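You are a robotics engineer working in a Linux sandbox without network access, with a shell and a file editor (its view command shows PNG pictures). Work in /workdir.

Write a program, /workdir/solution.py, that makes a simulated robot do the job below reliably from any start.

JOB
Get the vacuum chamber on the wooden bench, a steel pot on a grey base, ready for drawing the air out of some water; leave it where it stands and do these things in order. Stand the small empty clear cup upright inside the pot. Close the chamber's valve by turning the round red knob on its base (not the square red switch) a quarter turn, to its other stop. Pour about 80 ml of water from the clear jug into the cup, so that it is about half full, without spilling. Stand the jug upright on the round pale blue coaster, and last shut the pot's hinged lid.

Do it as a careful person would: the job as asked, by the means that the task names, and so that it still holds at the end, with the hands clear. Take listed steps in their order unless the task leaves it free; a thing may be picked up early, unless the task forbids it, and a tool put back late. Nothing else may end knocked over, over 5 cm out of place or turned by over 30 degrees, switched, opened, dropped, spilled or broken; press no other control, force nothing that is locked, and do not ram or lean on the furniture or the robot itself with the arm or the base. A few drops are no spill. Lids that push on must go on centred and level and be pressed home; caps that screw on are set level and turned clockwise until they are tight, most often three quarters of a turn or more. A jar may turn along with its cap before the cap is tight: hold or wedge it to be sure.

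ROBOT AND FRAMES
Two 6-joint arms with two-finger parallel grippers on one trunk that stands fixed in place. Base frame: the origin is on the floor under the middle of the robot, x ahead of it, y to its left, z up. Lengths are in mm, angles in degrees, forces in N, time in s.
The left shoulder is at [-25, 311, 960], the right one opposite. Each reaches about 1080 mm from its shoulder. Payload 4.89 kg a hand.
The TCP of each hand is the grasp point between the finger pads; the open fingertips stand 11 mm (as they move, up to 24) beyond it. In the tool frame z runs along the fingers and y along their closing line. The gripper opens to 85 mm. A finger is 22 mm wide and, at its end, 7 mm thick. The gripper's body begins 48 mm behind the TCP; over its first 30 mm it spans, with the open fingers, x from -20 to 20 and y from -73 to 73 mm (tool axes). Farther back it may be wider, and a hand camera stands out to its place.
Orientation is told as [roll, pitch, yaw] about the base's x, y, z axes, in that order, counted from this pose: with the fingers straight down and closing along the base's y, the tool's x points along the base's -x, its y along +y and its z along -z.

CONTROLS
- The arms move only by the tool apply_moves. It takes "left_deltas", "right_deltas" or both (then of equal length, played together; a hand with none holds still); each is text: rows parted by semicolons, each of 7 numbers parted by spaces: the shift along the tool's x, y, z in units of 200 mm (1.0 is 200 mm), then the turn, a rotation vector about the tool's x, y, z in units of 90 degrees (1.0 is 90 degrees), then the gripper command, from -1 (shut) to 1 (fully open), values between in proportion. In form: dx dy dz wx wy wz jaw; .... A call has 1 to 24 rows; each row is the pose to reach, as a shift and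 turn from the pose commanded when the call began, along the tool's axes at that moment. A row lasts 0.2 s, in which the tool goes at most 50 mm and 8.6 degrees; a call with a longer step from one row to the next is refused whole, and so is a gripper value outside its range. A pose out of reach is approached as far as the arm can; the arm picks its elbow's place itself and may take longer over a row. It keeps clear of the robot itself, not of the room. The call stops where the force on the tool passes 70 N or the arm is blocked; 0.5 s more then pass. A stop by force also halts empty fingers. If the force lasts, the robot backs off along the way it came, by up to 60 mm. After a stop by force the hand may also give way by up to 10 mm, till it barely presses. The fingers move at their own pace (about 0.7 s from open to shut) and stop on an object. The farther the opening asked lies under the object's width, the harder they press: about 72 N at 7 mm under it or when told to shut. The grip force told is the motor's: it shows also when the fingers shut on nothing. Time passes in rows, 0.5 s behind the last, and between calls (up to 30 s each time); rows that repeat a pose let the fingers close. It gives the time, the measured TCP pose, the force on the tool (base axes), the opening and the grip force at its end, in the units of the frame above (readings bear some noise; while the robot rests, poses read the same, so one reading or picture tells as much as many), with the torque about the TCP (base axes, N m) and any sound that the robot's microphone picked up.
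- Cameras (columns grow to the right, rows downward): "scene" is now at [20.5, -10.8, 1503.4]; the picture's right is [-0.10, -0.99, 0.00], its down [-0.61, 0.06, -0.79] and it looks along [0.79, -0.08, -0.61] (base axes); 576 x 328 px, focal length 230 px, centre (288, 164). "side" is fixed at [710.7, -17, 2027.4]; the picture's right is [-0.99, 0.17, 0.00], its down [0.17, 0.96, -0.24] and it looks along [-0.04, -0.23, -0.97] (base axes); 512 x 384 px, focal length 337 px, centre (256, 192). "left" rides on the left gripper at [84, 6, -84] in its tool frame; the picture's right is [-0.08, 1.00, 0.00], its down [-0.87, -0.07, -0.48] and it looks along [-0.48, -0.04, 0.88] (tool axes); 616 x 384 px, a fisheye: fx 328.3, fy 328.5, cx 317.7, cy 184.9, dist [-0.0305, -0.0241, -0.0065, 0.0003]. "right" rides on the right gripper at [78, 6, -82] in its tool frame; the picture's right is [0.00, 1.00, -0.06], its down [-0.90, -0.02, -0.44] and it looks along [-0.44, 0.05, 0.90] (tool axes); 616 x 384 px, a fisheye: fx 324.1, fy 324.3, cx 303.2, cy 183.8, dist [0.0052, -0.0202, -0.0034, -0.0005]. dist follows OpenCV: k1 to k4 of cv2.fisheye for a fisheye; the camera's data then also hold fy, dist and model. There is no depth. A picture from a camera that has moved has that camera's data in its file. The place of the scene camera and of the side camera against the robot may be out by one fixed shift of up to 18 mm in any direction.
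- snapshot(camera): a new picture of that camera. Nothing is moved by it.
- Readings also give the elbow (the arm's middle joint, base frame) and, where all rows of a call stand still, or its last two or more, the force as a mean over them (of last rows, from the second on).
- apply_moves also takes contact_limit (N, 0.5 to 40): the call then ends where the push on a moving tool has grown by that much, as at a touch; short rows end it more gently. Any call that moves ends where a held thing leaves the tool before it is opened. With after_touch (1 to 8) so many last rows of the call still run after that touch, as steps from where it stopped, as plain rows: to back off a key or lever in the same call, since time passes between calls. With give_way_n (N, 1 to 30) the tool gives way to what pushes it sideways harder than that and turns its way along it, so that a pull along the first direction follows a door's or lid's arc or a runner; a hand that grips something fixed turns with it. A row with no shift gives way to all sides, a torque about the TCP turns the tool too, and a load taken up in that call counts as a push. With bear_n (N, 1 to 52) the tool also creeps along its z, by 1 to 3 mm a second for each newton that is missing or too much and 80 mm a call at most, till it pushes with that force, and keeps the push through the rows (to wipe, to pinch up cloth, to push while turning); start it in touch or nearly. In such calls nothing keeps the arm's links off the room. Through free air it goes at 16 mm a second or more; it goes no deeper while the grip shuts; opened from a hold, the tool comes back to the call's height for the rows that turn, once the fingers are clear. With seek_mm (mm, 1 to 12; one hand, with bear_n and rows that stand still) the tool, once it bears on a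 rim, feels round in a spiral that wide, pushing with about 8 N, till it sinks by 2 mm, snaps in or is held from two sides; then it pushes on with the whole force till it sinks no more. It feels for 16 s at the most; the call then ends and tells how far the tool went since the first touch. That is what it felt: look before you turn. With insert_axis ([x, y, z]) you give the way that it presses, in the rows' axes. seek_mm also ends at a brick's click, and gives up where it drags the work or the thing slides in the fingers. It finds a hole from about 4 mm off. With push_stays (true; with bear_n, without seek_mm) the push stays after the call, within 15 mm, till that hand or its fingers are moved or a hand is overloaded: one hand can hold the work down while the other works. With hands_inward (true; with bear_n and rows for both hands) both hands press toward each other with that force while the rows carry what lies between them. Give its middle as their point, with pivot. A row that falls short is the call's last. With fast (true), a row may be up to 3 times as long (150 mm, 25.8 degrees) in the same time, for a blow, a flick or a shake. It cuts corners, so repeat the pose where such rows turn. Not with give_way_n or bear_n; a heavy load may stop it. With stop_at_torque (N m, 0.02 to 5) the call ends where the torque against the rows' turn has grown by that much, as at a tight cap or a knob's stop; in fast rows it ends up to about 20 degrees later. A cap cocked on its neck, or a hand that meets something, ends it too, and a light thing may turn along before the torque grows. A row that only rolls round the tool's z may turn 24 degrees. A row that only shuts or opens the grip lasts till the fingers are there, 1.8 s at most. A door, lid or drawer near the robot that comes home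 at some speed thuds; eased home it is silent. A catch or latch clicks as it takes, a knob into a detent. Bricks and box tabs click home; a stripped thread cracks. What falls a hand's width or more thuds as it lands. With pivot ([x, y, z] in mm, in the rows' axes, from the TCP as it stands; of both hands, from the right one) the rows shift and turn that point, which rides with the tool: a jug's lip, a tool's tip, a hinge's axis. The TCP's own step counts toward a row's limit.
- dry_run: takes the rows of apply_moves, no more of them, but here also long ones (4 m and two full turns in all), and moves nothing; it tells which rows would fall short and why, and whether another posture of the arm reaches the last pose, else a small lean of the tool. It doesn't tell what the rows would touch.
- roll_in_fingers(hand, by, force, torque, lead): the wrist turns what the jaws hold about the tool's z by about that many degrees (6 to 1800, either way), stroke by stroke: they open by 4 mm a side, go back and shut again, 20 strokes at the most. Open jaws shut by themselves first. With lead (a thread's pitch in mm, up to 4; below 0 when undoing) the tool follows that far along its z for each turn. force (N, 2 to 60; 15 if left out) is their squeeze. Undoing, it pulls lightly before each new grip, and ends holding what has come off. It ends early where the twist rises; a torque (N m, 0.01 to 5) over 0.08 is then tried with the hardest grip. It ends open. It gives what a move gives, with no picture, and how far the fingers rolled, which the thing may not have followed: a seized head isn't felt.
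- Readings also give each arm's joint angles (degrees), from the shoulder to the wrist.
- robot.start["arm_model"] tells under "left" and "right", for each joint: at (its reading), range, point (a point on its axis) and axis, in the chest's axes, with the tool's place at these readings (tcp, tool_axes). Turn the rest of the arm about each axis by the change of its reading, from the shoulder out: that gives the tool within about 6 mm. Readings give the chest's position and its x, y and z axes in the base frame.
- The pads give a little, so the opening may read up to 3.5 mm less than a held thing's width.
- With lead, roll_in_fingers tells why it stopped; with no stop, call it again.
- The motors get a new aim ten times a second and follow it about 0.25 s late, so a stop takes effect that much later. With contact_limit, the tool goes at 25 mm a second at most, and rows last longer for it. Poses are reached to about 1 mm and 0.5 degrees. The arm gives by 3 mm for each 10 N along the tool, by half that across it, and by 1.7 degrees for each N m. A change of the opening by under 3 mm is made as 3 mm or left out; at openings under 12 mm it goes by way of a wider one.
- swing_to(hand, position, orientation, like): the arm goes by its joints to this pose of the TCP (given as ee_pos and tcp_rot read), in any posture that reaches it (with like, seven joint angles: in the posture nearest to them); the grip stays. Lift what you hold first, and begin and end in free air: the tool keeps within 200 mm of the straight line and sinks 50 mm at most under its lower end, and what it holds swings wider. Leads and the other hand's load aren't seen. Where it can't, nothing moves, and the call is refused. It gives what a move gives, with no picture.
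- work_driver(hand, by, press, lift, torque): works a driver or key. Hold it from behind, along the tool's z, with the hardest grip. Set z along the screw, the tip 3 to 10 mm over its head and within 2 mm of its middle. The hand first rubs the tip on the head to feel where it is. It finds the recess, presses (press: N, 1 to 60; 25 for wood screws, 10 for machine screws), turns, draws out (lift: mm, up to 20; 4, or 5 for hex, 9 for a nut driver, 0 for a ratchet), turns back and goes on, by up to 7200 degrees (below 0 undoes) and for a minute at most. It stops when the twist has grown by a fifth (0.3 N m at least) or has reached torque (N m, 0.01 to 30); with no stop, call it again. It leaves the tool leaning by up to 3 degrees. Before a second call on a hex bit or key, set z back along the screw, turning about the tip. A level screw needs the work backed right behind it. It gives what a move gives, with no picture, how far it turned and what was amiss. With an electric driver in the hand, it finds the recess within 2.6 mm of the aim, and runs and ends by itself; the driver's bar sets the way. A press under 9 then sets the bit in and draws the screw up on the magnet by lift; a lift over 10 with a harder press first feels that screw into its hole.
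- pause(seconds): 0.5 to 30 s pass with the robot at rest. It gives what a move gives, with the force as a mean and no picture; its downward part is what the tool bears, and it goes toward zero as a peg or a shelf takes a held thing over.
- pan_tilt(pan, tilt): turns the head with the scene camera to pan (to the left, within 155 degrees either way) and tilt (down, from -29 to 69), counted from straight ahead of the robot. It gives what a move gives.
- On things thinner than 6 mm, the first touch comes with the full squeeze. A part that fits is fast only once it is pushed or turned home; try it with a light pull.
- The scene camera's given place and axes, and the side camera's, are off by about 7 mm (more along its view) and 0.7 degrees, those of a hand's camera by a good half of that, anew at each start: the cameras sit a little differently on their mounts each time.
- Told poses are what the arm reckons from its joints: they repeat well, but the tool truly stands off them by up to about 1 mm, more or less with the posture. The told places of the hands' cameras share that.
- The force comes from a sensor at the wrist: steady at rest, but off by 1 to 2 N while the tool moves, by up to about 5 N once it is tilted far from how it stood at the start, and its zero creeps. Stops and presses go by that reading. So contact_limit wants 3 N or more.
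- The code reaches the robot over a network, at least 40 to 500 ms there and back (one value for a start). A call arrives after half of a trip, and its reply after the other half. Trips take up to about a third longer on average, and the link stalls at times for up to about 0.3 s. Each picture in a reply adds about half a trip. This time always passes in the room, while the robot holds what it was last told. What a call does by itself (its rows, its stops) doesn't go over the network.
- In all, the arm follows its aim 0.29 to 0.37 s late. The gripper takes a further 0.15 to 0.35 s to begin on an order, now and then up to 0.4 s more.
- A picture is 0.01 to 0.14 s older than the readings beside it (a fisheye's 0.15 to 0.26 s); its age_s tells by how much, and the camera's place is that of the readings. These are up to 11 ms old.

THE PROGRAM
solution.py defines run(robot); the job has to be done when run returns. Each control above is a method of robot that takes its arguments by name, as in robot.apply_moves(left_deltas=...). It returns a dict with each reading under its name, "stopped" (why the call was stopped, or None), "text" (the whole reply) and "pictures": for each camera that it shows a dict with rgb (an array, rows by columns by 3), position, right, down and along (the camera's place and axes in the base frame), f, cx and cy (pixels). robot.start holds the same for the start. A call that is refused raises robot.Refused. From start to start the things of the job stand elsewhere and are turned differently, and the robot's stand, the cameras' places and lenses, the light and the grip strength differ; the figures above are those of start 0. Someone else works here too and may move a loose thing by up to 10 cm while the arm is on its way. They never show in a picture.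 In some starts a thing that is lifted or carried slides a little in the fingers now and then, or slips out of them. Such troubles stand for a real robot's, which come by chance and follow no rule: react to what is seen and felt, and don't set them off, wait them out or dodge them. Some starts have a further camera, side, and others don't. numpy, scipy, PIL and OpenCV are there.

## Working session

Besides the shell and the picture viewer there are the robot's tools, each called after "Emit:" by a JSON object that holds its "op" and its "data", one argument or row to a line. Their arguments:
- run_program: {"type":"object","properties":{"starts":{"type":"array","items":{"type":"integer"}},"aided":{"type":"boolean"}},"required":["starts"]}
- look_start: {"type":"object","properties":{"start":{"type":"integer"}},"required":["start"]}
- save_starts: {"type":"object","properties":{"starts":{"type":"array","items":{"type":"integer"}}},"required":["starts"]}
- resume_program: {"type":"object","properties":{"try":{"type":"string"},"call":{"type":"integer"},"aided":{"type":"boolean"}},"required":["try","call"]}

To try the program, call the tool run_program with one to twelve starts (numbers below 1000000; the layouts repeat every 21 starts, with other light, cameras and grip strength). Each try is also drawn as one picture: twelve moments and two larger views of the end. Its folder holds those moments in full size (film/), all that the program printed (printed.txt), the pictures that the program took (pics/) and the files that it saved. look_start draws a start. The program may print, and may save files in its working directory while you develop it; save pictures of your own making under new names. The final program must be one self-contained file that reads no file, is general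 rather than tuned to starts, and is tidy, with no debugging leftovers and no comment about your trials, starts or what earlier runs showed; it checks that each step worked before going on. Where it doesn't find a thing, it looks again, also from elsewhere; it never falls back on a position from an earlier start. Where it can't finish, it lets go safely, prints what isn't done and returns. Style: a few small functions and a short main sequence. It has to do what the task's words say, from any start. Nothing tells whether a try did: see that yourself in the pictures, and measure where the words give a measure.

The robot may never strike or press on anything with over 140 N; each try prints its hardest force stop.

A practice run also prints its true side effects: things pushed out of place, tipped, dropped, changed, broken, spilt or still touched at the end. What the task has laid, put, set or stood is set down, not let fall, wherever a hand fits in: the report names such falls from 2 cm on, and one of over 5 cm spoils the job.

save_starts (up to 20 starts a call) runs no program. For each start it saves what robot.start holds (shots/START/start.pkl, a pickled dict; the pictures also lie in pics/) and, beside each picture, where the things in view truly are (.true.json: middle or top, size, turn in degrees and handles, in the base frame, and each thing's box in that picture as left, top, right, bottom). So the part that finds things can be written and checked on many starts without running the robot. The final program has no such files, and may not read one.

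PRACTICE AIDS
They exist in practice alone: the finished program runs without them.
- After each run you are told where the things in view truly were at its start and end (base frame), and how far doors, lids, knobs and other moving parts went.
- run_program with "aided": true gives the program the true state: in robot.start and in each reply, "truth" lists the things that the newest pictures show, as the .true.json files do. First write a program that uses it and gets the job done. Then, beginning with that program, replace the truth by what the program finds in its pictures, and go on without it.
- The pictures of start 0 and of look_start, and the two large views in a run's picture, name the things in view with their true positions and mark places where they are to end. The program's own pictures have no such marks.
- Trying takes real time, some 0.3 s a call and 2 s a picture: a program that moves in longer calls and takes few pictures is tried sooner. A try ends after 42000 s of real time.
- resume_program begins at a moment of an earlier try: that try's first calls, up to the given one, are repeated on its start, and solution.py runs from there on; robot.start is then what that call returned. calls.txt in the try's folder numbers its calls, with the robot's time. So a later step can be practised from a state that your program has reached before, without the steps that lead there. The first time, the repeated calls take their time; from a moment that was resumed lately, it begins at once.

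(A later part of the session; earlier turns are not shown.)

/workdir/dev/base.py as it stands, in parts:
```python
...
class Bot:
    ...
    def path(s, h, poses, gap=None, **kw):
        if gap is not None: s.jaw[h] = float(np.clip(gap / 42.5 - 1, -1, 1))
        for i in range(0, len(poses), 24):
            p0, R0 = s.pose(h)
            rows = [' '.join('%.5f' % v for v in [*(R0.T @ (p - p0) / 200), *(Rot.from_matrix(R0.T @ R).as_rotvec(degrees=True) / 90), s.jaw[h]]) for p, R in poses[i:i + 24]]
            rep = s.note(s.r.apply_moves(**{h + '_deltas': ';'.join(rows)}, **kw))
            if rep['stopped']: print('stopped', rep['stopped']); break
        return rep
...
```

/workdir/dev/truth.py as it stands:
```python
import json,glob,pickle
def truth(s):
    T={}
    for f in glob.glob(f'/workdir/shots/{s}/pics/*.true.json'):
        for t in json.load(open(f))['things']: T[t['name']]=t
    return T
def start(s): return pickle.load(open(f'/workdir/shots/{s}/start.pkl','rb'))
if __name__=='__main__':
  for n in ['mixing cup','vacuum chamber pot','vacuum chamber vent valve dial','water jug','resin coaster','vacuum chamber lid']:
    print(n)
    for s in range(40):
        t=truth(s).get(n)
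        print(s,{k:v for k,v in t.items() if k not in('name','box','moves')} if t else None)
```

View /workdir/dev/a.png

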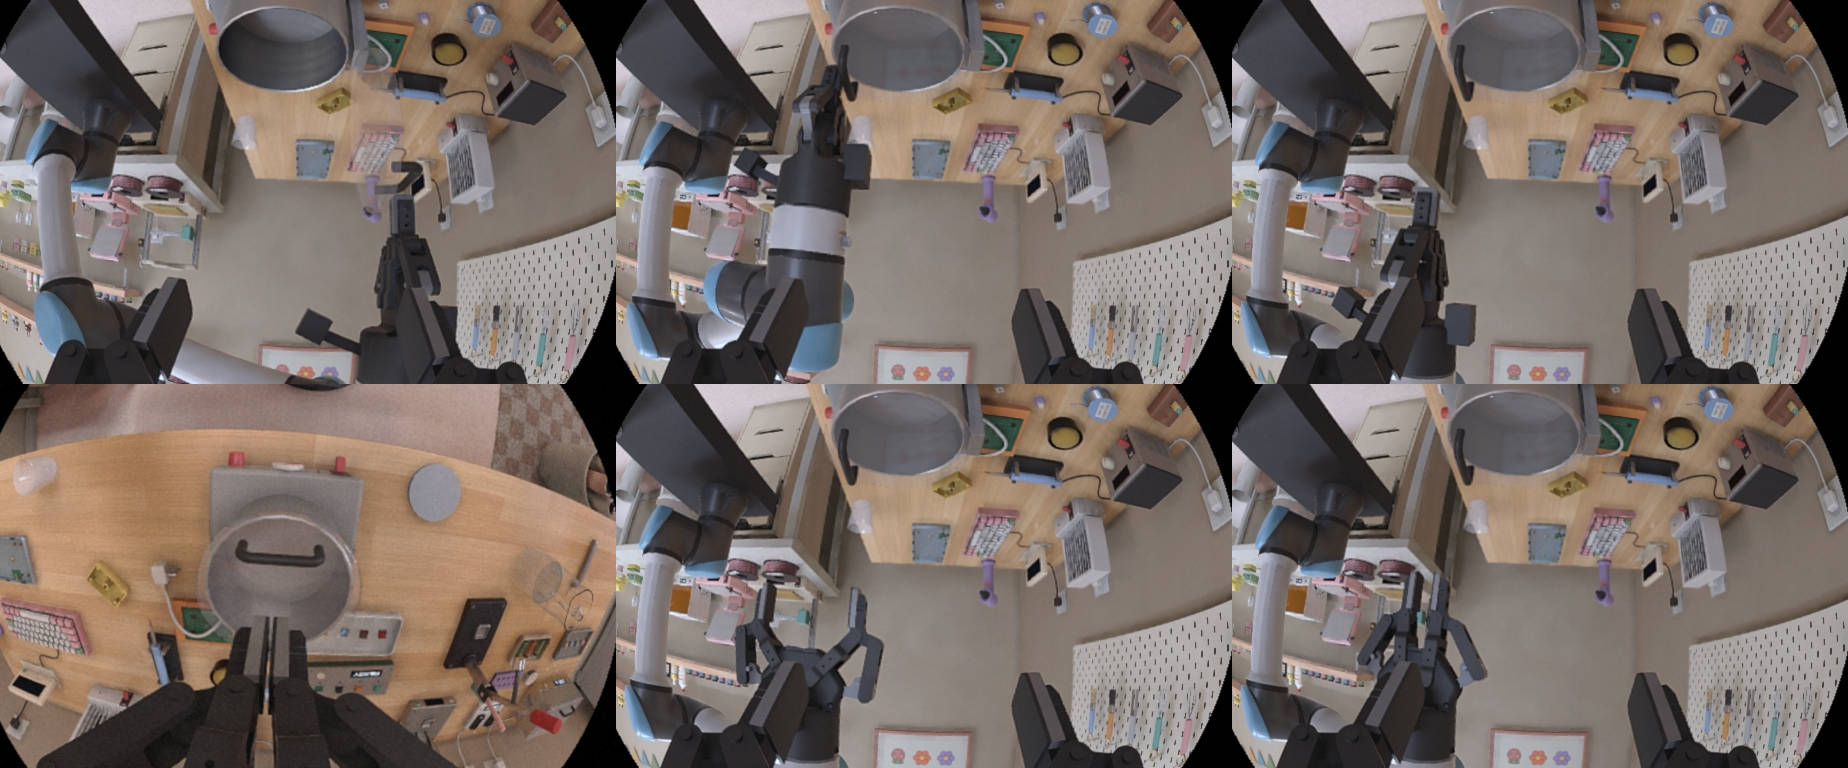

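```bash
cd /workdir; mkdir -p src; cat > src/10_head.py <<'E'
"""Gets the vacuum chamber ready: cup into the pot, valve shut, water poured, jug on its coaster, lid shut.

Lengths are in mm and angles in degrees. A pose is a 4 x 4 matrix in the base frame. The frame of a thing
lies on the bench under its axis; its x points to the hinge (chamber) or to the spout (jug).
"""
from itertools import product

import cv2
import numpy as np
from scipy.ndimage import gaussian_filter1d, maximum_filter
from scipy.optimize import least_squares
from scipy.spatial.distance import cdist
from scipy.spatial.transform import Rotation

# The things' shapes, each in its own frame.
POT_RADIUS, POT_TOP, POT_FLOOR = 76.0, 155.0, 56.0
KNOB, SWITCH = np.array([-120.0, -68.0, 25.0]), np.array([-122.0, 69.0, 21.0])
HINGE, LID_FACE = np.array([90.0, 0.0, 157.0]), 7.0
CUP_RADIUS, CUP_TOP = 32.0, 70.0
JUG_TOP = 168.0
LIP = np.array([48.0, 0.0, JUG_TOP])
COASTER_RADIUS, COASTER_TOP = 45.0, 8.0

# The right arm; the left one is its mirror image.
SHOULDER = np.array([60.0, -420.0, 960.0])
UPPER_ARM, FOREARM, WRIST_ASIDE, WRIST_LINK, TOOL_LENGTH = 425.0, 392.0, 134.0, 100.0, 242.0
JOINT_MIN, JOINT_MAX = np.array([-165, -80, 8, -60, 15, -172]), np.array([165, 105, 155, 268, 165, 172])

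X, Y, Z = np.eye(3)
COMPASS = np.arange(-180, 180, 15)


class Failed(Exception):
    """A step can't be finished."""


# ---------------------------------------------------------------- geometry

def unit(v):
    return v / np.linalg.norm(v, axis=-1, keepdims=True)


def shift(v):
    pose = np.eye(4)
    pose[:3, 3] = v
    return pose


def turn(axis, angle):
    pose = np.eye(4)
    pose[:3, :3] = cv2.Rodrigues(axis * np.radians(angle))[0]
    return pose


def spot(frame, points):
    """Points of a frame, in the base frame."""
    return np.asarray(points) @ frame[:3, :3].T + frame[:3, 3]


def bearing(v):
    return np.degrees(np.arctan2(v[1], v[0]))


def pointing(heading, lean):
    """The tool with its fingers leaning from straight down toward the heading, its camera behind them."""
    return turn(Z, heading) @ turn(Y, 180 - lean)


def circle(radius, height, count=72):
    angle = np.linspace(0, 2 * np.pi, count, endpoint=False)
    return np.c_[radius * np.cos(angle), radius * np.sin(angle), np.full(count, height)]


def stepped(poses, stride, swivel):
    """The way through the poses, in even steps of at most stride (mm) and swivel (degrees)."""
    poses = np.array(poses)
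    shifts = np.diff(poses[:, :3, 3], axis=0)
    turns = Rotation.from_matrix(poses[1:, :3, :3] @ poses[:-1, :3, :3].transpose(0, 2, 1)).as_rotvec()
    cost = np.maximum(np.linalg.norm(shifts, axis=1) / stride, np.linalg.norm(turns, axis=1) / np.radians(swivel))
    total = np.r_[0, np.cumsum(cost + 1e-6)]
    at = np.interp(np.linspace(0, total[-1], int(np.ceil(total[-1])) + 1)[1:], total, np.arange(len(poses)))
    leg = np.minimum(at.astype(int), len(shifts) - 1)
    part, steps = (at - leg)[:, None], poses[leg]
    steps[:, :3, 3] += shifts[leg] * part
    steps[:, :3, :3] = Rotation.from_rotvec(turns[leg] * part).as_matrix() @ steps[:, :3, :3]
    return steps


E
cat > src/20_arm.py <<'E'
# ---------------------------------------------------------------- reach and clearance

def joints_for(side, poses):
    """The joint angles that reach the poses with the elbow up. Out of reach, the elbow comes out straight."""
    tool_x, tool_z, tcp = (poses[:, :3, k] * [1, side, 1] for k in (0, 2, 3))
    wrist = tcp - TOOL_LENGTH * tool_z - SHOULDER
    far = np.maximum(np.hypot(wrist[:, 0], wrist[:, 1]), WRIST_ASIDE)
    pan = np.arctan2(wrist[:, 1], wrist[:, 0]) - np.arcsin(WRIST_ASIDE / far)
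    ahead = np.c_[np.cos(pan), np.sin(pan), 0 * pan]
    aside = np.cross(Z, ahead)
    link = unit(np.cross(tool_z, aside))
    out, up = ((wrist - WRIST_LINK * link) * ahead).sum(1), (wrist - WRIST_LINK * link)[:, 2]
    elbow = np.arccos(np.clip((out ** 2 + up ** 2 - UPPER_ARM ** 2 - FOREARM ** 2) / (2 * UPPER_ARM * FOREARM), -1, 1))
    lift = np.arctan2(out, up) - np.arctan2(FOREARM * np.sin(elbow), UPPER_ARM + FOREARM * np.cos(elbow))
    pitch = np.arctan2(link[:, 2], (link * ahead).sum(1))
    bend = np.arccos((tool_z * aside).sum(1))
    roll = np.arctan2((np.cross(tool_x, link) * tool_z).sum(1), -(tool_x * link).sum(1))
    return np.degrees(np.c_[pan, lift, elbow, lift + elbow + pitch, bend, roll])


def arm_at(side, joints):
    """The tool's poses at these joint angles, and the middles of balls that cover the arm up to the wrist."""
    pan, lift, elbow, nod, bend, roll = np.radians(joints).T
    ahead = np.c_[np.cos(pan), np.sin(pan), 0 * pan]
    aside = np.cross(Z, ahead)
    upper, fore = (np.sin(a)[:, None] * ahead + np.cos(a)[:, None] * Z for a in (lift, lift + elbow))
    wrist = Rotation.from_euler('ZYX', np.c_[pan, lift + elbow - nod, np.pi / 2 - bend])
    axes = (wrist * Rotation.from_rotvec(-roll[:, None] * Z)).as_matrix() * [-1, 1, -1]
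    knee = SHOULDER + UPPER_ARM * upper
    corner = knee + FOREARM * fore + WRIST_ASIDE * aside
    middle = corner + WRIST_LINK * wrist.apply(X)
    balls = [SHOULDER + WRIST_ASIDE * aside + k * upper for k in np.linspace(0, UPPER_ARM, 7)]
    balls += [knee + k * fore for k in np.linspace(0, FOREARM, 7)]
    balls += [corner - 65 * aside, corner - 15 * wrist.apply(X), (corner + middle) / 2, middle - 15 * axes[:, :, 2]]
    poses = np.tile(np.eye(4), (len(pan), 1, 1))
    poses[:, :3, :3], poses[:, :3, 3] = axes, middle + TOOL_LENGTH * axes[:, :, 2]
    mirror = np.diag([1, side, 1, 1])
    return mirror @ poses @ mirror, np.stack(balls, 1) * [1, side, 1]


def hand_balls(gap):
    """Balls (x, y, z, radius) in the tool frame that cover the hand behind its finger pads."""
    fingers = [(0, way * y, z, r) for way in (-1, 1)
               for y, z, r in [(gap / 2 + 4, -12, 11), (gap / 4 + 36, -42, 17), (50, -66, 20)]]
    body = [(0, 0, -64, 22)] + [(0, 0, z, 40) for z in (-110, -145, -180, -215)]
    return np.array(fingers + body + [(90, 6, -97, 24), (60, 3, -112, 12), (-48, 0, -120, 28)], float)


def balls_at(poses, balls):
    """Balls that ride with a frame, at each of its poses."""
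    middles = np.einsum('nij,bj->nbi', poses[:, :3, :3], balls[:, :3]) + poses[:, None, :3, 3]
    return np.dstack([middles, np.broadcast_to(balls[:, 3], middles.shape[:2])])


def block(frame, top, length=0.0, width=0.0, radius=0.0, hollow=False):
    """An upright block with rounded corners, as a function that gives points' distances from it."""
    def distance(points):
        local = (points - frame[:3, 3]) @ frame[:3, :3]
        over = np.abs(local[..., :2]) - [length / 2, width / 2]
        flat = np.linalg.norm(np.maximum(over, 0), axis=-1) + np.minimum(over.max(-1), 0) - radius
        flat, high = np.abs(flat) - 2 if hollow else flat, local[..., 2] - top
        return np.hypot(np.maximum(flat, 0), np.maximum(high, 0)) + np.minimum(np.maximum(flat, high), 0)
    return distance


def cluster(balls):
    """A set of balls, as a function that gives points' distances from it."""
    balls = balls.reshape(-1, 4)
    return lambda points: (cdist(points.reshape(-1, 3), balls[:, :3]) - balls[:, 3]).min(1).reshape(points.shape[:-1])


def clearance(balls, obstacles):
    return np.min([(distance(balls[..., :3]) - balls[..., 3]).min(-1) for distance in obstacles], axis=0)


def chamber_blocks(chamber):
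    """The bench, the chamber's base, its pot and its open lid."""
    return [block(chamber, 0, 9000, 9000), block(chamber @ shift(-8 * X), 50, 204, 200),
            block(chamber, POT_TOP, radius=POT_RADIUS - 1, hollow=True),
            block(chamber @ shift(102 * X), 305, 26, 176), block(chamber @ shift(102 * X), 335, 26, 110)]


E
cat > dev/feas.py <<'E'
import sys,time; sys.path.insert(0,'/workdir/dev')
from truth import truth
for f in ['10_head','20_arm']: exec(open(f'/workdir/src/{f}.py').read())
def P(p,r):
    T=shift(p); T[:3,:3]=Rotation.from_euler('xyz',r,degrees=True).as_matrix()@np.diag([-1,1,-1]); return T[None]
for s,T in [(-1,P([504.7,393.5,949.8],[0.2,-59.1,-0.3])),(1,P([755.1,-142.7,1119.9],[0,-49.8,90.2]))]:
    q=joints_for(s,T); print(q.round(1), np.abs(arm_at(s,q)[0]-T).max())
def frames(s):
    T=truth(s); z=T['mixing cup']['foot_top_z'][0]
    fr=lambda p,a: shift([p[0],p[1],z])@turn(Z,a)
    return fr(T['vacuum chamber pot']['top'],T['vacuum chamber pot']['yaw']+90),fr(T['mixing cup']['centre'],0),fr(T['water jug']['centre'],T['water jug']['yaw']+180)@shift(22.5*X),fr(T['resin coaster']['centre'],0)
def body(side,poses,gap):
    q=joints_for(side,poses); a=arm_at(side,q)[1]
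    return q,np.concatenate([np.dstack([a,np.full(a.shape[:2],55.)]),balls_at(poses,hand_balls(gap))],1)
def ease(side,ways,obs,gap):
    ways=np.array(ways); n,m=ways.shape[:2]
    q,b=body(side,ways.reshape(-1,4,4),gap)
    jm=np.minimum(q-JOINT_MIN,JOINT_MAX-q).min(1).reshape(n,m).min(1)
    if m>1: jm=np.where(np.abs(np.diff(q.reshape(n,m,6),axis=1)).max((1,2))>120,-99,jm)
    return np.where(jm<0,jm-100,jm),clearance(b,obs).reshape(n,m).min(1)
def best(side,opts,make,obs,gap):
    opts=list(opts); j,c=ease(side,[make(*o) for o in opts],obs,gap); e=np.minimum(j,c); i=e.argmax()
    return e[i],tuple(int(v) for v in opts[i]),int(j[i]),int(c[i])
GR={15:(58,138),30:(62,135),45:(65,130)}
if __name__=='__main__':
  for s in range(21):
    C,cup,jug,co=frames(s); obs=chamber_blocks(C); back=block(C@shift(620*X+700*Y),280,1000,1100)
    print('--',s)
    out=[]
    for side in (1,-1):
      for lean in (0,10,20,25,30,-10,-20,-30):
        a=best(side,product(COMPASS),lambda h:[cup@shift(z*Z)@pointing(h,lean) for z in(55,160)],obs,85)
        b=best(side,product(COMPASS),lambda h:[C@shift(z*Z)@pointing(h,lean) for z in(111,140,180,240)],obs,75)
        out.append((round(min(a[0],b[0],10)-abs(lean)*.05,1),side,lean,a[1:],b[1:]))
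    print(' cup',max(out))
    out=[]
    for side in (1,-1):
        a=best(side,product((20,30,40,50),(-15,0,15)),lambda lean,mid:[C@shift(KNOB-10*X)@turn(X,mid+p)@pointing(0,lean)@shift(-bk*Z) for p,bk in [(25,80),(25,14),(0,14),(-25,14),(-25,80)]],obs,34)
        out.append((round(a[0]),side,a[1:]))
    print(' knob',out)
    out=[]
    for side,lean,roll in product((1,-1),GR,(0,180)):
        G=shift([-GR[lean][0],0,GR[lean][1]])@pointing(0,lean)@turn(Z,roll)
        a=best(side,[()],lambda:[jug@G@shift(-70*Z),jug@G,jug@shift(40*Z)@G],obs+[back],35)
        b=best(side,product(range(-105,106,15)),lambda h:[C@turn(Z,h)@shift([-130,0,40])@G]+[C@turn(Z,h)@shift([-8,0,167+70/np.tan(np.radians(t))])@turn(Y,t)@shift(-LIP)@G for t in(40,55,70,82)],obs+[back],17)
        c=best(side,product(COMPASS),lambda h:[co@turn(Z,h)@G@shift(-70*Z),co@turn(Z,h)@G,co@turn(Z,h)@shift(40*Z)@G],obs+[back],35)
        out.append((round(min(a[0],b[0],c[0])),side,lean,roll,a[2:],b[1:],c[1:]))
    for o in sorted(out)[::-1][:2]: print(' jug',o)
    out=[]
    for side in (1,-1):
        a=best(side,product((-30,0,30),(25,35)),lambda h,lean:[shift(spot(C@shift(HINGE)@turn(Y,t),[-166,0,0])+up*Z)@pointing(h+bearing(C[:,0]),lean)@shift([-11,0,-24]) for t,up in [(105,40),(105,0),(85,0),(45,0),(0,0)]],obs[:3],0)
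        out.append((round(a[0]),side,a[1:]))
    print(' lid',out)
E
time python3 dev/feas.py | sed 's/np.float64//g'
```

```text
[[-27.9  10.4 160.1 226.4  66.3 -15.3]] 1.7053025658242404e-13
[[ -3.4  28.2  69.3  93.2  40.3 -95.6]] 1.1368683772161603e-13
-- 0
 cup ((1.3), 1, 0, ((-135,), 67, 56), ((-105,), 50, 1))
 knob [(21, 1, ((30, 0), 21, 21)), (22, -1, ((40, 0), 22, 23))]
 jug (30, 1, 45, 180, (35, 103), ((-60,), 30, 35), ((-30,), 32, 103))
 jug (30, 1, 45, 0, (39, 103), ((-60,), 30, 36), ((-15,), 40, 103))
 lid [(28, 1, ((0, 35), 42, 28)), (-108, -1, ((-30, 25), -108, 28))]
-- 1
 cup ((1.3), 1, 0, ((105,), 56, 25), ((-75,), 56, 1))
 knob [(18, 1, ((20, -15), 28, 17)), (23, -1, ((40, 0), 29, 23))]
 jug (30, 1, 45, 180, (32, 96), ((-60,), 30, 35), ((-15,), 36, 96))
 jug (30, 1, 45, 0, (40, 96), ((-60,), 30, 36), ((0,), 42, 96))
 lid [(29, 1, ((0, 25), 33, 28)), (-108, -1, ((-30, 25), -108, 28))]
-- 2
 cup ((1.3), 1, 0, ((-120,), 61, 56), ((-75,), 31, 1))
 knob [(23, 1, ((40, 0), 23, 23)), (23, -1, ((40, 0), 30, 23))]
 jug (20, -1, 30, 180, (28, 102), ((60,), 19, 21), ((-60,), 46, 102))
 jug (20, -1, 30, 0, (28, 102), ((60,), 19, 27), ((-60,), 46, 102))
 lid [(27, 1, ((30, 35), 26, 27)), (28, -1, ((-30, 35), 34, 27))]
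-- 3
 cup ((1.3), 1, 0, ((-150,), 16, 56), ((-75,), 64, 1))
 knob [(18, 1, ((20, -15), 20, 17)), (18, -1, ((20, 15), 26, 17))]
 jug (17, -1, 15, 180, (38, 30), ((-90,), 16, 19), ((150,), 42, 40))
 jug (-3, -1, 15, 0, (26, -2), ((-90,), 30, 19), ((120,), 38, 40))
 lid [(29, 1, ((0, 25), 46, 28)), (29, -1, ((0, 25), 34, 28))]
-- 4
 cup ((1.3), 1, 0, ((-180,), 11, 56), ((-120,), 26, 1))
 knob [(9, 1, ((20, -15), 8, 17)), (23, -1, ((40, 0), 28, 23))]
 jug (36, 1, 45, 0, (56, 89), ((-60,), 36, 36), ((15,), 43, 79))
 jug (26, 1, 30, 0, (51, 99), ((-60,), 26, 27), ((15,), 53, 94))
 lid [(29, 1, ((0, 25), 34, 28)), (29, -1, ((0, 25), 45, 28))]
-- 5
 cup ((1.3), 1, 0, ((-150,), 19, 56), ((-90,), 50, 1))
 knob [(8, 1, ((20, -15), 8, 17)), (23, -1, ((40, 0), 25, 23))]
 jug (32, 1, 45, 180, (32, 96), ((-60,), 37, 35), ((15,), 33, 96))
 jug (32, 1, 45, 0, (32, 96), ((-60,), 37, 36), ((30,), 51, 96))
 lid [(29, 1, ((0, 25), 34, 28)), (29, -1, ((0, 25), 48, 28))]
-- 6
 cup ((0.3), -1, 10, ((-15,), 27, 55), ((-120,), 61, 0))
 knob [(23, 1, ((40, 0), 41, 23)), (23, -1, ((40, 0), 29, 23))]
 jug (28, -1, 45, 0, (27, 50), ((45,), 35, 28), ((105,), 34, 41))
 jug (23, -1, 30, 0, (26, 60), ((60,), 23, 27), ((105,), 43, 44))
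 lid [(-108, 1, ((-30, 25), -108, 28)), (29, -1, ((0, 25), 50, 28))]
-- 7
 cup ((1.3), 1, 0, ((-120,), 54, 56), ((-75,), 44, 1))
 knob [(22, 1, ((30, 0), 23, 22)), (23, -1, ((40, 0), 29, 23))]
 jug (-108, 1, 45, 180, (-108, 32), ((-60,), 30, 35), ((75,), 36, 55))
 jug (-108, 1, 45, 0, (-108, 32), ((-60,), 30, 36), ((15,), 50, 110))
 lid [(28, 1, ((0, 35), 34, 28)), (2, -1, ((-30, 35), 1, 27))]
-- 8
 cup ((1.3), 1, 0, ((-165,), 18, 56), ((60,), 48, 1))
 knob [(8, 1, ((20, -15), 7, 17)), (18, -1, ((40, 0), 18, 23))]
 jug (11, -1, 15, 180, (22, 11), ((90,), 15, 18), ((135,), 35, 46))
 jug (11, -1, 15, 0, (22, 11), ((-90,), 25, 18), ((90,), 29, 38))
 lid [(29, 1, ((0, 25), 33, 28)), (29, -1, ((0, 25), 34, 28))]
-- 9
 cup ((1.3), 1, 0, ((-120,), 40, 56), ((-75,), 36, 1))
 knob [(23, 1, ((40, 0), 22, 23)), (23, -1, ((40, 0), 27, 23))]
 jug (33, -1, 45, 0, (35, 69), ((60,), 32, 36), ((-105,), 34, 97))
 jug (27, -1, 30, 0, (47, 69), ((60,), 26, 27), ((-105,), 46, 102))
 lid [(28, 1, ((30, 35), 33, 27)), (29, -1, ((0, 25), 31, 28))]
-- 10
 cup ((1.3), 1, 0, ((-135,), 36, 56), ((-75,), 63, 1))
 knob [(18, 1, ((20, -15), 23, 17)), (18, -1, ((20, 15), 24, 17))]
 jug (28, 1, 45, 180, (37, 28), ((-60,), 27, 35), ((0,), 34, 97))
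 jug (26, 1, 45, 0, (37, 25), ((-45,), 32, 28), ((30,), 46, 49))
 lid [(29, 1, ((0, 25), 49, 28)), (29, -1, ((0, 25), 32, 28))]
-- 11
 cup ((-1.6), 1, 20, ((15,), 11, 55), ((15,), 8, 0))
 knob [(23, 1, ((40, 0), 35, 23)), (18, -1, ((20, -15), 31, 17))]
 jug (-27, -1, 15, 180, (43, 38), ((30,), 13, -26), ((75,), 60, 69))
 jug (-27, -1, 15, 0, (11, 0), ((30,), 13, -26), ((75,), 60, 69))
 lid [(-108, 1, ((-30, 25), -108, 28)), (28, -1, ((-30, 35), 31, 27))]
-- 12
 cup ((-2.8), 1, 25, ((30,), 14, 54), ((30,), 17, -1))
 knob [(23, 1, ((40, 0), 35, 23)), (23, -1, ((40, 0), 25, 23))]
 jug (8, -1, 45, 0, (7, 110), ((15,), 22, 16), ((45,), 32, 110))
 jug (2, -1, 45, 180, (7, 114), ((30,), 3, 2), ((45,), 32, 110))
 lid [(-108, 1, ((-30, 25), -108, 28)), (28, -1, ((-30, 25), 28, 28))]
-- 13
 cup ((1.3), 1, 0, ((-180,), 18, 56), ((-105,), 45, 1))
 knob [(12, 1, ((20, -15), 12, 17)), (23, -1, ((40, 0), 28, 23))]
 jug (11, -1, 15, 180, (57, 10), ((60,), 10, 10), ((120,), 61, 65))
 jug (4, -1, 15, 0, (32, 4), ((60,), 10, 10), ((75,), 50, 71))
 lid [(29, 1, ((0, 25), 36, 28)), (29, -1, ((0, 25), 33, 28))]
-- 14
 cup ((1.3), 1, 0, ((-165,), 23, 56), ((-75,), 41, 1))
 knob [(4, 1, ((20, -15), 3, 17)), (18, -1, ((20, 15), 26, 17))]
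 jug (24, -1, 45, 180, (24, 24), ((75,), 36, 26), ((75,), 30, 53))
 jug (21, -1, 30, 180, (21, 24), ((60,), 23, 21), ((120,), 34, 34))
 lid [(29, 1, ((0, 25), 30, 28)), (29, -1, ((0, 25), 31, 28))]
-- 15
 cup ((1.3), -1, 0, ((-15,), 64, 15), ((-15,), 30, 1))
 knob [(23, 1, ((40, 0), 39, 23)), (6, -1, ((20, 15), 5, 17))]
 jug (19, -1, 15, 0, (24, 32), ((-90,), 25, 18), ((150,), 25, 36))
 jug (18, -1, 15, 180, (24, 59), ((-90,), 18, 18), ((-105,), 27, 28))
 lid [(-108, 1, ((-30, 25), -108, 28)), (25, -1, ((30, 25), 24, 28))]
-- 16
 cup ((1.3), 1, 0, ((-150,), 27, 56), ((-75,), 56, 1))
 knob [(18, 1, ((20, -15), 29, 17)), (18, -1, ((30, 0), 17, 21))]
 jug (19, -1, 15, 180, (47, 63), ((-90,), 21, 18), ((-165,), 51, 55))
 jug (14, -1, 30, 180, (58, 14), ((60,), 26, 21), ((-135,), 51, 56))
 lid [(29, 1, ((0, 25), 35, 28)), (29, -1, ((0, 25), 41, 28))]
-- 17
 cup ((1.3), -1, 0, ((-180,), 32, 56), ((-75,), 38, 1))
 knob [(8, 1, ((20, -15), 8, 17)), (18, -1, ((20, 15), 21, 17))]
 jug (25, -1, 45, 180, (24, 102), ((75,), 38, 26), ((75,), 29, 32))
 jug (20, -1, 30, 180, (20, 104), ((60,), 23, 21), ((105,), 32, 32))
 lid [(29, 1, ((0, 25), 34, 28)), (28, -1, ((30, 25), 37, 28))]
-- 18
 cup ((1.3), 1, 0, ((-120,), 48, 56), ((-105,), 7, 1))
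 knob [(23, 1, ((40, 0), 32, 23)), (23, -1, ((40, 0), 32, 23))]
 jug (27, -1, 45, 0, (35, 99), ((60,), 26, 36), ((-105,), 37, 99))
 jug (27, -1, 30, 0, (44, 99), ((60,), 27, 27), ((-105,), 48, 99))
 lid [(1, 1, ((30, 35), 1, 27)), (28, -1, ((-30, 35), 31, 27))]
-- 19
 cup ((1.3), 1, 0, ((-105,), 55, 56), ((-75,), 18, 1))
 knob [(23, 1, ((40, 0), 28, 23)), (23, -1, ((40, 0), 30, 23))]
 jug (-108, 1, 45, 180, (-108, 36), ((-105,), -108, -10), ((-15,), 33, 97))
 jug (-108, 1, 45, 0, (-108, 36), ((-105,), -108, -10), ((30,), 58, 97))
 lid [(7, 1, ((30, 35), 6, 27)), (-108, -1, ((-30, 25), -108, 28))]
-- 20
 cup ((1.3), 1, 0, ((-135,), 31, 56), ((-45,), 63, 1))
 knob [(18, 1, ((20, -15), 19, 17)), (19, -1, ((30, 0), 18, 22))]
 jug (19, -1, 15, 0, (22, 99), ((-90,), 29, 19), ((75,), 37, 40))
 jug (18, -1, 30, 180, (18, 99), ((60,), 25, 21), ((-135,), 44, 58))
 lid [(29, 1, ((0, 25), 45, 28)), (29, -1, ((0, 25), 41, 28))]
real	0m4.310s
user	0m4.325s
sys	0m0.084s
```

```bash
cd /workdir; cat > dev/feas2.py <<'E'
exec(open('/workdir/dev/feas.py').read().split("if __name__")[0])
GR={0:(53,141),15:(58,138),30:(62,135),45:(65,130),60:(70,126),75:(80,112)}
H=list(range(-105,106,15))
for s in [0,2,7,11,12,13,18,19]:
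    C,cup,jug,co=frames(s); obs=chamber_blocks(C); back=block(C@shift(620*X+700*Y),280,1000,1100)
    print('--',s,' '*14,' '.join('%4d'%h for h in H))
    for side,lean in product((1,-1),GR):
      r=[];A=[]
      for roll in (0,180):
        G=shift([-GR[lean][0],0,GR[lean][1]])@pointing(0,lean)@turn(Z,roll)
        A.append(best(side,[()],lambda:[jug@G@shift(-60*Z),jug@G,jug@shift(40*Z)@G],obs+[back],35)[0])
        j,c=ease(side,[[C@turn(Z,h)@shift([-8,0,167+70/np.tan(np.radians(t))])@turn(Y,t)@shift(-LIP)@G for t in(45,55,70,78)] for h in H],obs+[back],17)
        r.append(np.minimum(j,c))
      r=np.max(r,0)
      if r.max()>0: print('%2d %2d grasp %5d  '%(side,lean,max(A)),' '.join('%4d'%v if v>0 else '   .' for v in r))
E
python3 dev/feas2.py
```

```text
[[-27.9  10.4 160.1 226.4  66.3 -15.3]] 1.7053025658242404e-13
[[ -3.4  28.2  69.3  93.2  40.3 -95.6]] 1.1368683772161603e-13
-- 0                -105  -90  -75  -60  -45  -30  -15    0   15   30   45   60   75   90  105
 1  0 grasp     0      .    .   10    .    .    .    .    .    .    .    .    .    .    7    .
 1 15 grasp    34      5   12   18   15    .    .    .    .    .    .    .    .    .   16    5
 1 30 grasp    47      5   18   24   32   15    .    .    .    .    .    .    .   22   18    5
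 1 45 grasp    39      8   19   29   39   31   22   14    8    6   10   17   25   29   19    8
 1 60 grasp    26      .   15   36   43   41   40   39   38   38   39   40   41   37   22    8
 1 75 grasp    16      .    .   31   45   47   51   55   49   46   48   50   46   45   36   15
-- 2                -105  -90  -75  -60  -45  -30  -15    0   15   30   45   60   75   90  105
 1  0 grasp  -108      7    .    .    .    .    .    .    .    .    .    .    .    .    .    .
 1 15 grasp  -108      5   13   12   15    .    .    .    .    .    .    .    .    .    .    .
 1 30 grasp  -108      4   11   16   21    .    .    .    .    .    .    .    .    .    .    5
 1 45 grasp  -108      .    .    .   15   12    .    .    .    .    .    .    .    .    .    8
 1 60 grasp  -108      .    .    .    8   20   17   15   13   11   11   13   15   18   20    8
 1 75 grasp  -108      .    .    .    .   26   33   38   42   44   45   45   43   39   34   15
-1  0 grasp    49      .    .    .    .    .    .    .    .    .    .    .    .    .    0    7
-1 15 grasp    38      5    .    .    .    .    .    .    .    .    .    .   15   12   14    5
-1 30 grasp    28      5    .    .    .    .    .    .    .    .    .   16   28   24   18    5
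-1 45 grasp    18      8   12    .    .    .    .    .    .    .    8   23   22    2    .    .
-1 60 grasp     9      8   22   25   23   22   21   21   22   24   26   28   15    .    .    .
-1 75 grasp     0     15   36   44   47   49   50   49   46   43   38   31    2    .    .    .
-- 7                -105  -90  -75  -60  -45  -30  -15    0   15   30   45   60   75   90  105
 1  0 grasp  -108      3    .    4    .    .    .    .    .    .    .    .    .    .    .    1
 1 15 grasp  -108      5   12   15   15    .    .    .    .    .    .    .    .    .    7    5
 1 30 grasp  -108      5   19   24   32   10    .    .    .    .    .    .    .    .   18    5
 1 45 grasp  -108      .   13   27   35   25   13    .    .    .    .    .    6   20   19    8
 1 60 grasp  -108      .    .   17   36   34   33   31   30   30   30   31   33   35   22    8
 1 75 grasp  -108      .    .    .   36   42   47   51   53   50   50   53   47   45   36   15
-1  0 grasp    30      .    .    .    .    .    .    .    .    .    .    .    .    .    6    7
-1 15 grasp    31      .    .    .    .    .    .    .    .    .    .    .    .    7   12    5
-1 75 grasp    13      5   18   24   29   30   30   28   23   15    .    .    .    .    .    .
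-- 11                -105  -90  -75  -60  -45  -30  -15    0   15   30   45   60   75   90  105
-1  0 grasp    33      .    .    .    .    .    .    .    .    .    .    .    .    .    .    7
-1 15 grasp    36      .    .    .    .    .    .    .    .    .    .    .   13    7   19    5
-1 30 grasp    -8      .    .    .    .    .    .    .    .    .    9    .    .    .    .    .
-1 60 grasp   -83      3    .    .    .    .    .    .    3    8    .    .    .    .    .    .
-1 75 grasp  -156     15   36   39   40   39   36   32   25   16    .    .    .    .    .    .
-- 12                -105  -90  -75  -60  -45  -30  -15    0   15   30   45   60   75   90  105
-1  0 grasp    21      .    .    .    .    .    .    .    .    .    .    .    .    .    .    7
-1 15 grasp    15      .    .    .    .    .    .    .    .    .    .    .   14    4   17    5
-1 30 grasp    10      .    .    .    .    .    .    .    .    4   10   19   21   17   14    5
-1 45 grasp     7      .    .    .    .    .    .    .   10   24   23    3    .    .    .    .
-1 60 grasp     7      8   22   23   22   22   23   24   26   29   15    .    .    .    .    .
-1 75 grasp     8     15   36   50   50   49   47   43   38   32    2    .    .    .    .    .
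-- 13                -105  -90  -75  -60  -45  -30  -15    0   15   30   45   60   75   90  105
 1  0 grasp  -108      7    .    1    .    .    .    .    .    .    .    .    .   18   19    7
 1 15 grasp  -108      5   12   13   15    .    .    .    .    .    .    .   15   20   19    5
 1 30 grasp  -108      5   18   24   30   20   10    4    2    4   10   19   31   24   19    5
 1 45 grasp  -108      8   19   29   42   39   33   30   29   30   33   39   42   29   19    8
 1 60 grasp  -108      8   22   37   55   58   61   54   48   44   43   44   47   37   22    8
 1 75 grasp  -108      .   27   45   46   45   46   46   38   31   29   30   35   44   36   15
-1  0 grasp    28      .    .    .    .    .    .    .    .    .    .    .    .    .    6    7
-1 15 grasp    11      5    .    .    .    .    .    .    .    .    .    .   13   12   18    5
-1 30 grasp    -3      5   17    .    .    .    .    .    .    4   10   19   27   24   19    5
-1 45 grasp   -22      8   19   28   22   19   19   23   28   30   33   39   39   29   19    8
-1 60 grasp   -66      8   22   37   45   44   44   44   45   46   47   45   29    3    .    .
-1 75 grasp  -107     15   36   48   46   43   45   50   53   47   45   43   15    .    .    .
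-- 18                -105  -90  -75  -60  -45  -30  -15    0   15   30   45   60   75   90  105
 1  0 grasp  -108      7    3    .    .    .    .    .    .    .    .    .    .    .    .    .
 1 15 grasp  -108      5   14    9    .    .    .    .    .    .    .    .    .    .    .    .
 1 75 grasp     8      .    .    .    .    .    8   19   26   30   31   31   29   25   17    4
-1  0 grasp    58      3    .    .    .    .    .    .    .    .    .    .    .    1    .    6
-1 15 grasp    50      5    .    .    .    .    .    .    .    .    .    .   15   13   12    5
-1 30 grasp    44      5    .    .    .    .    .    .    .    .    .    .   29   24   18    5
-1 45 grasp    36      8   19    .    .    .    .    .    .    .    .   18   28   13    .    .
-1 60 grasp    21      8   22   26   24   23   22   21   22   23   25   27   26    .    .    .
-1 75 grasp     7     15   36   43   46   49   50   49   47   44   40   34   24    .    .    .
-- 19                -105  -90  -75  -60  -45  -30  -15    0   15   30   45   60   75   90  105
 1  0 grasp  -108      7    .    0    .    .    .    .    .    .    .    .    .    .    .    .
 1 15 grasp  -108      5   12   13    .    .    .    .    .    .    .    .    .    .    .    .
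 1 60 grasp  -108      .    .    .    .    .    .    .    .    .    .    .    .    .    .    4
 1 75 grasp  -108      .    .    .    .   13   23   29   34   36   37   35   32   27   20    8
-1  0 grasp    31      .    .    .    .    .    .    .    .    .    .    .    .    .    1    7
-1 15 grasp    33      .    .    .    .    .    .    .    .    .    .    .    .    3   11    5
-1 75 grasp    12      .   13   22   27   29   30   28   25   18    7    .    .    .    .    .
```

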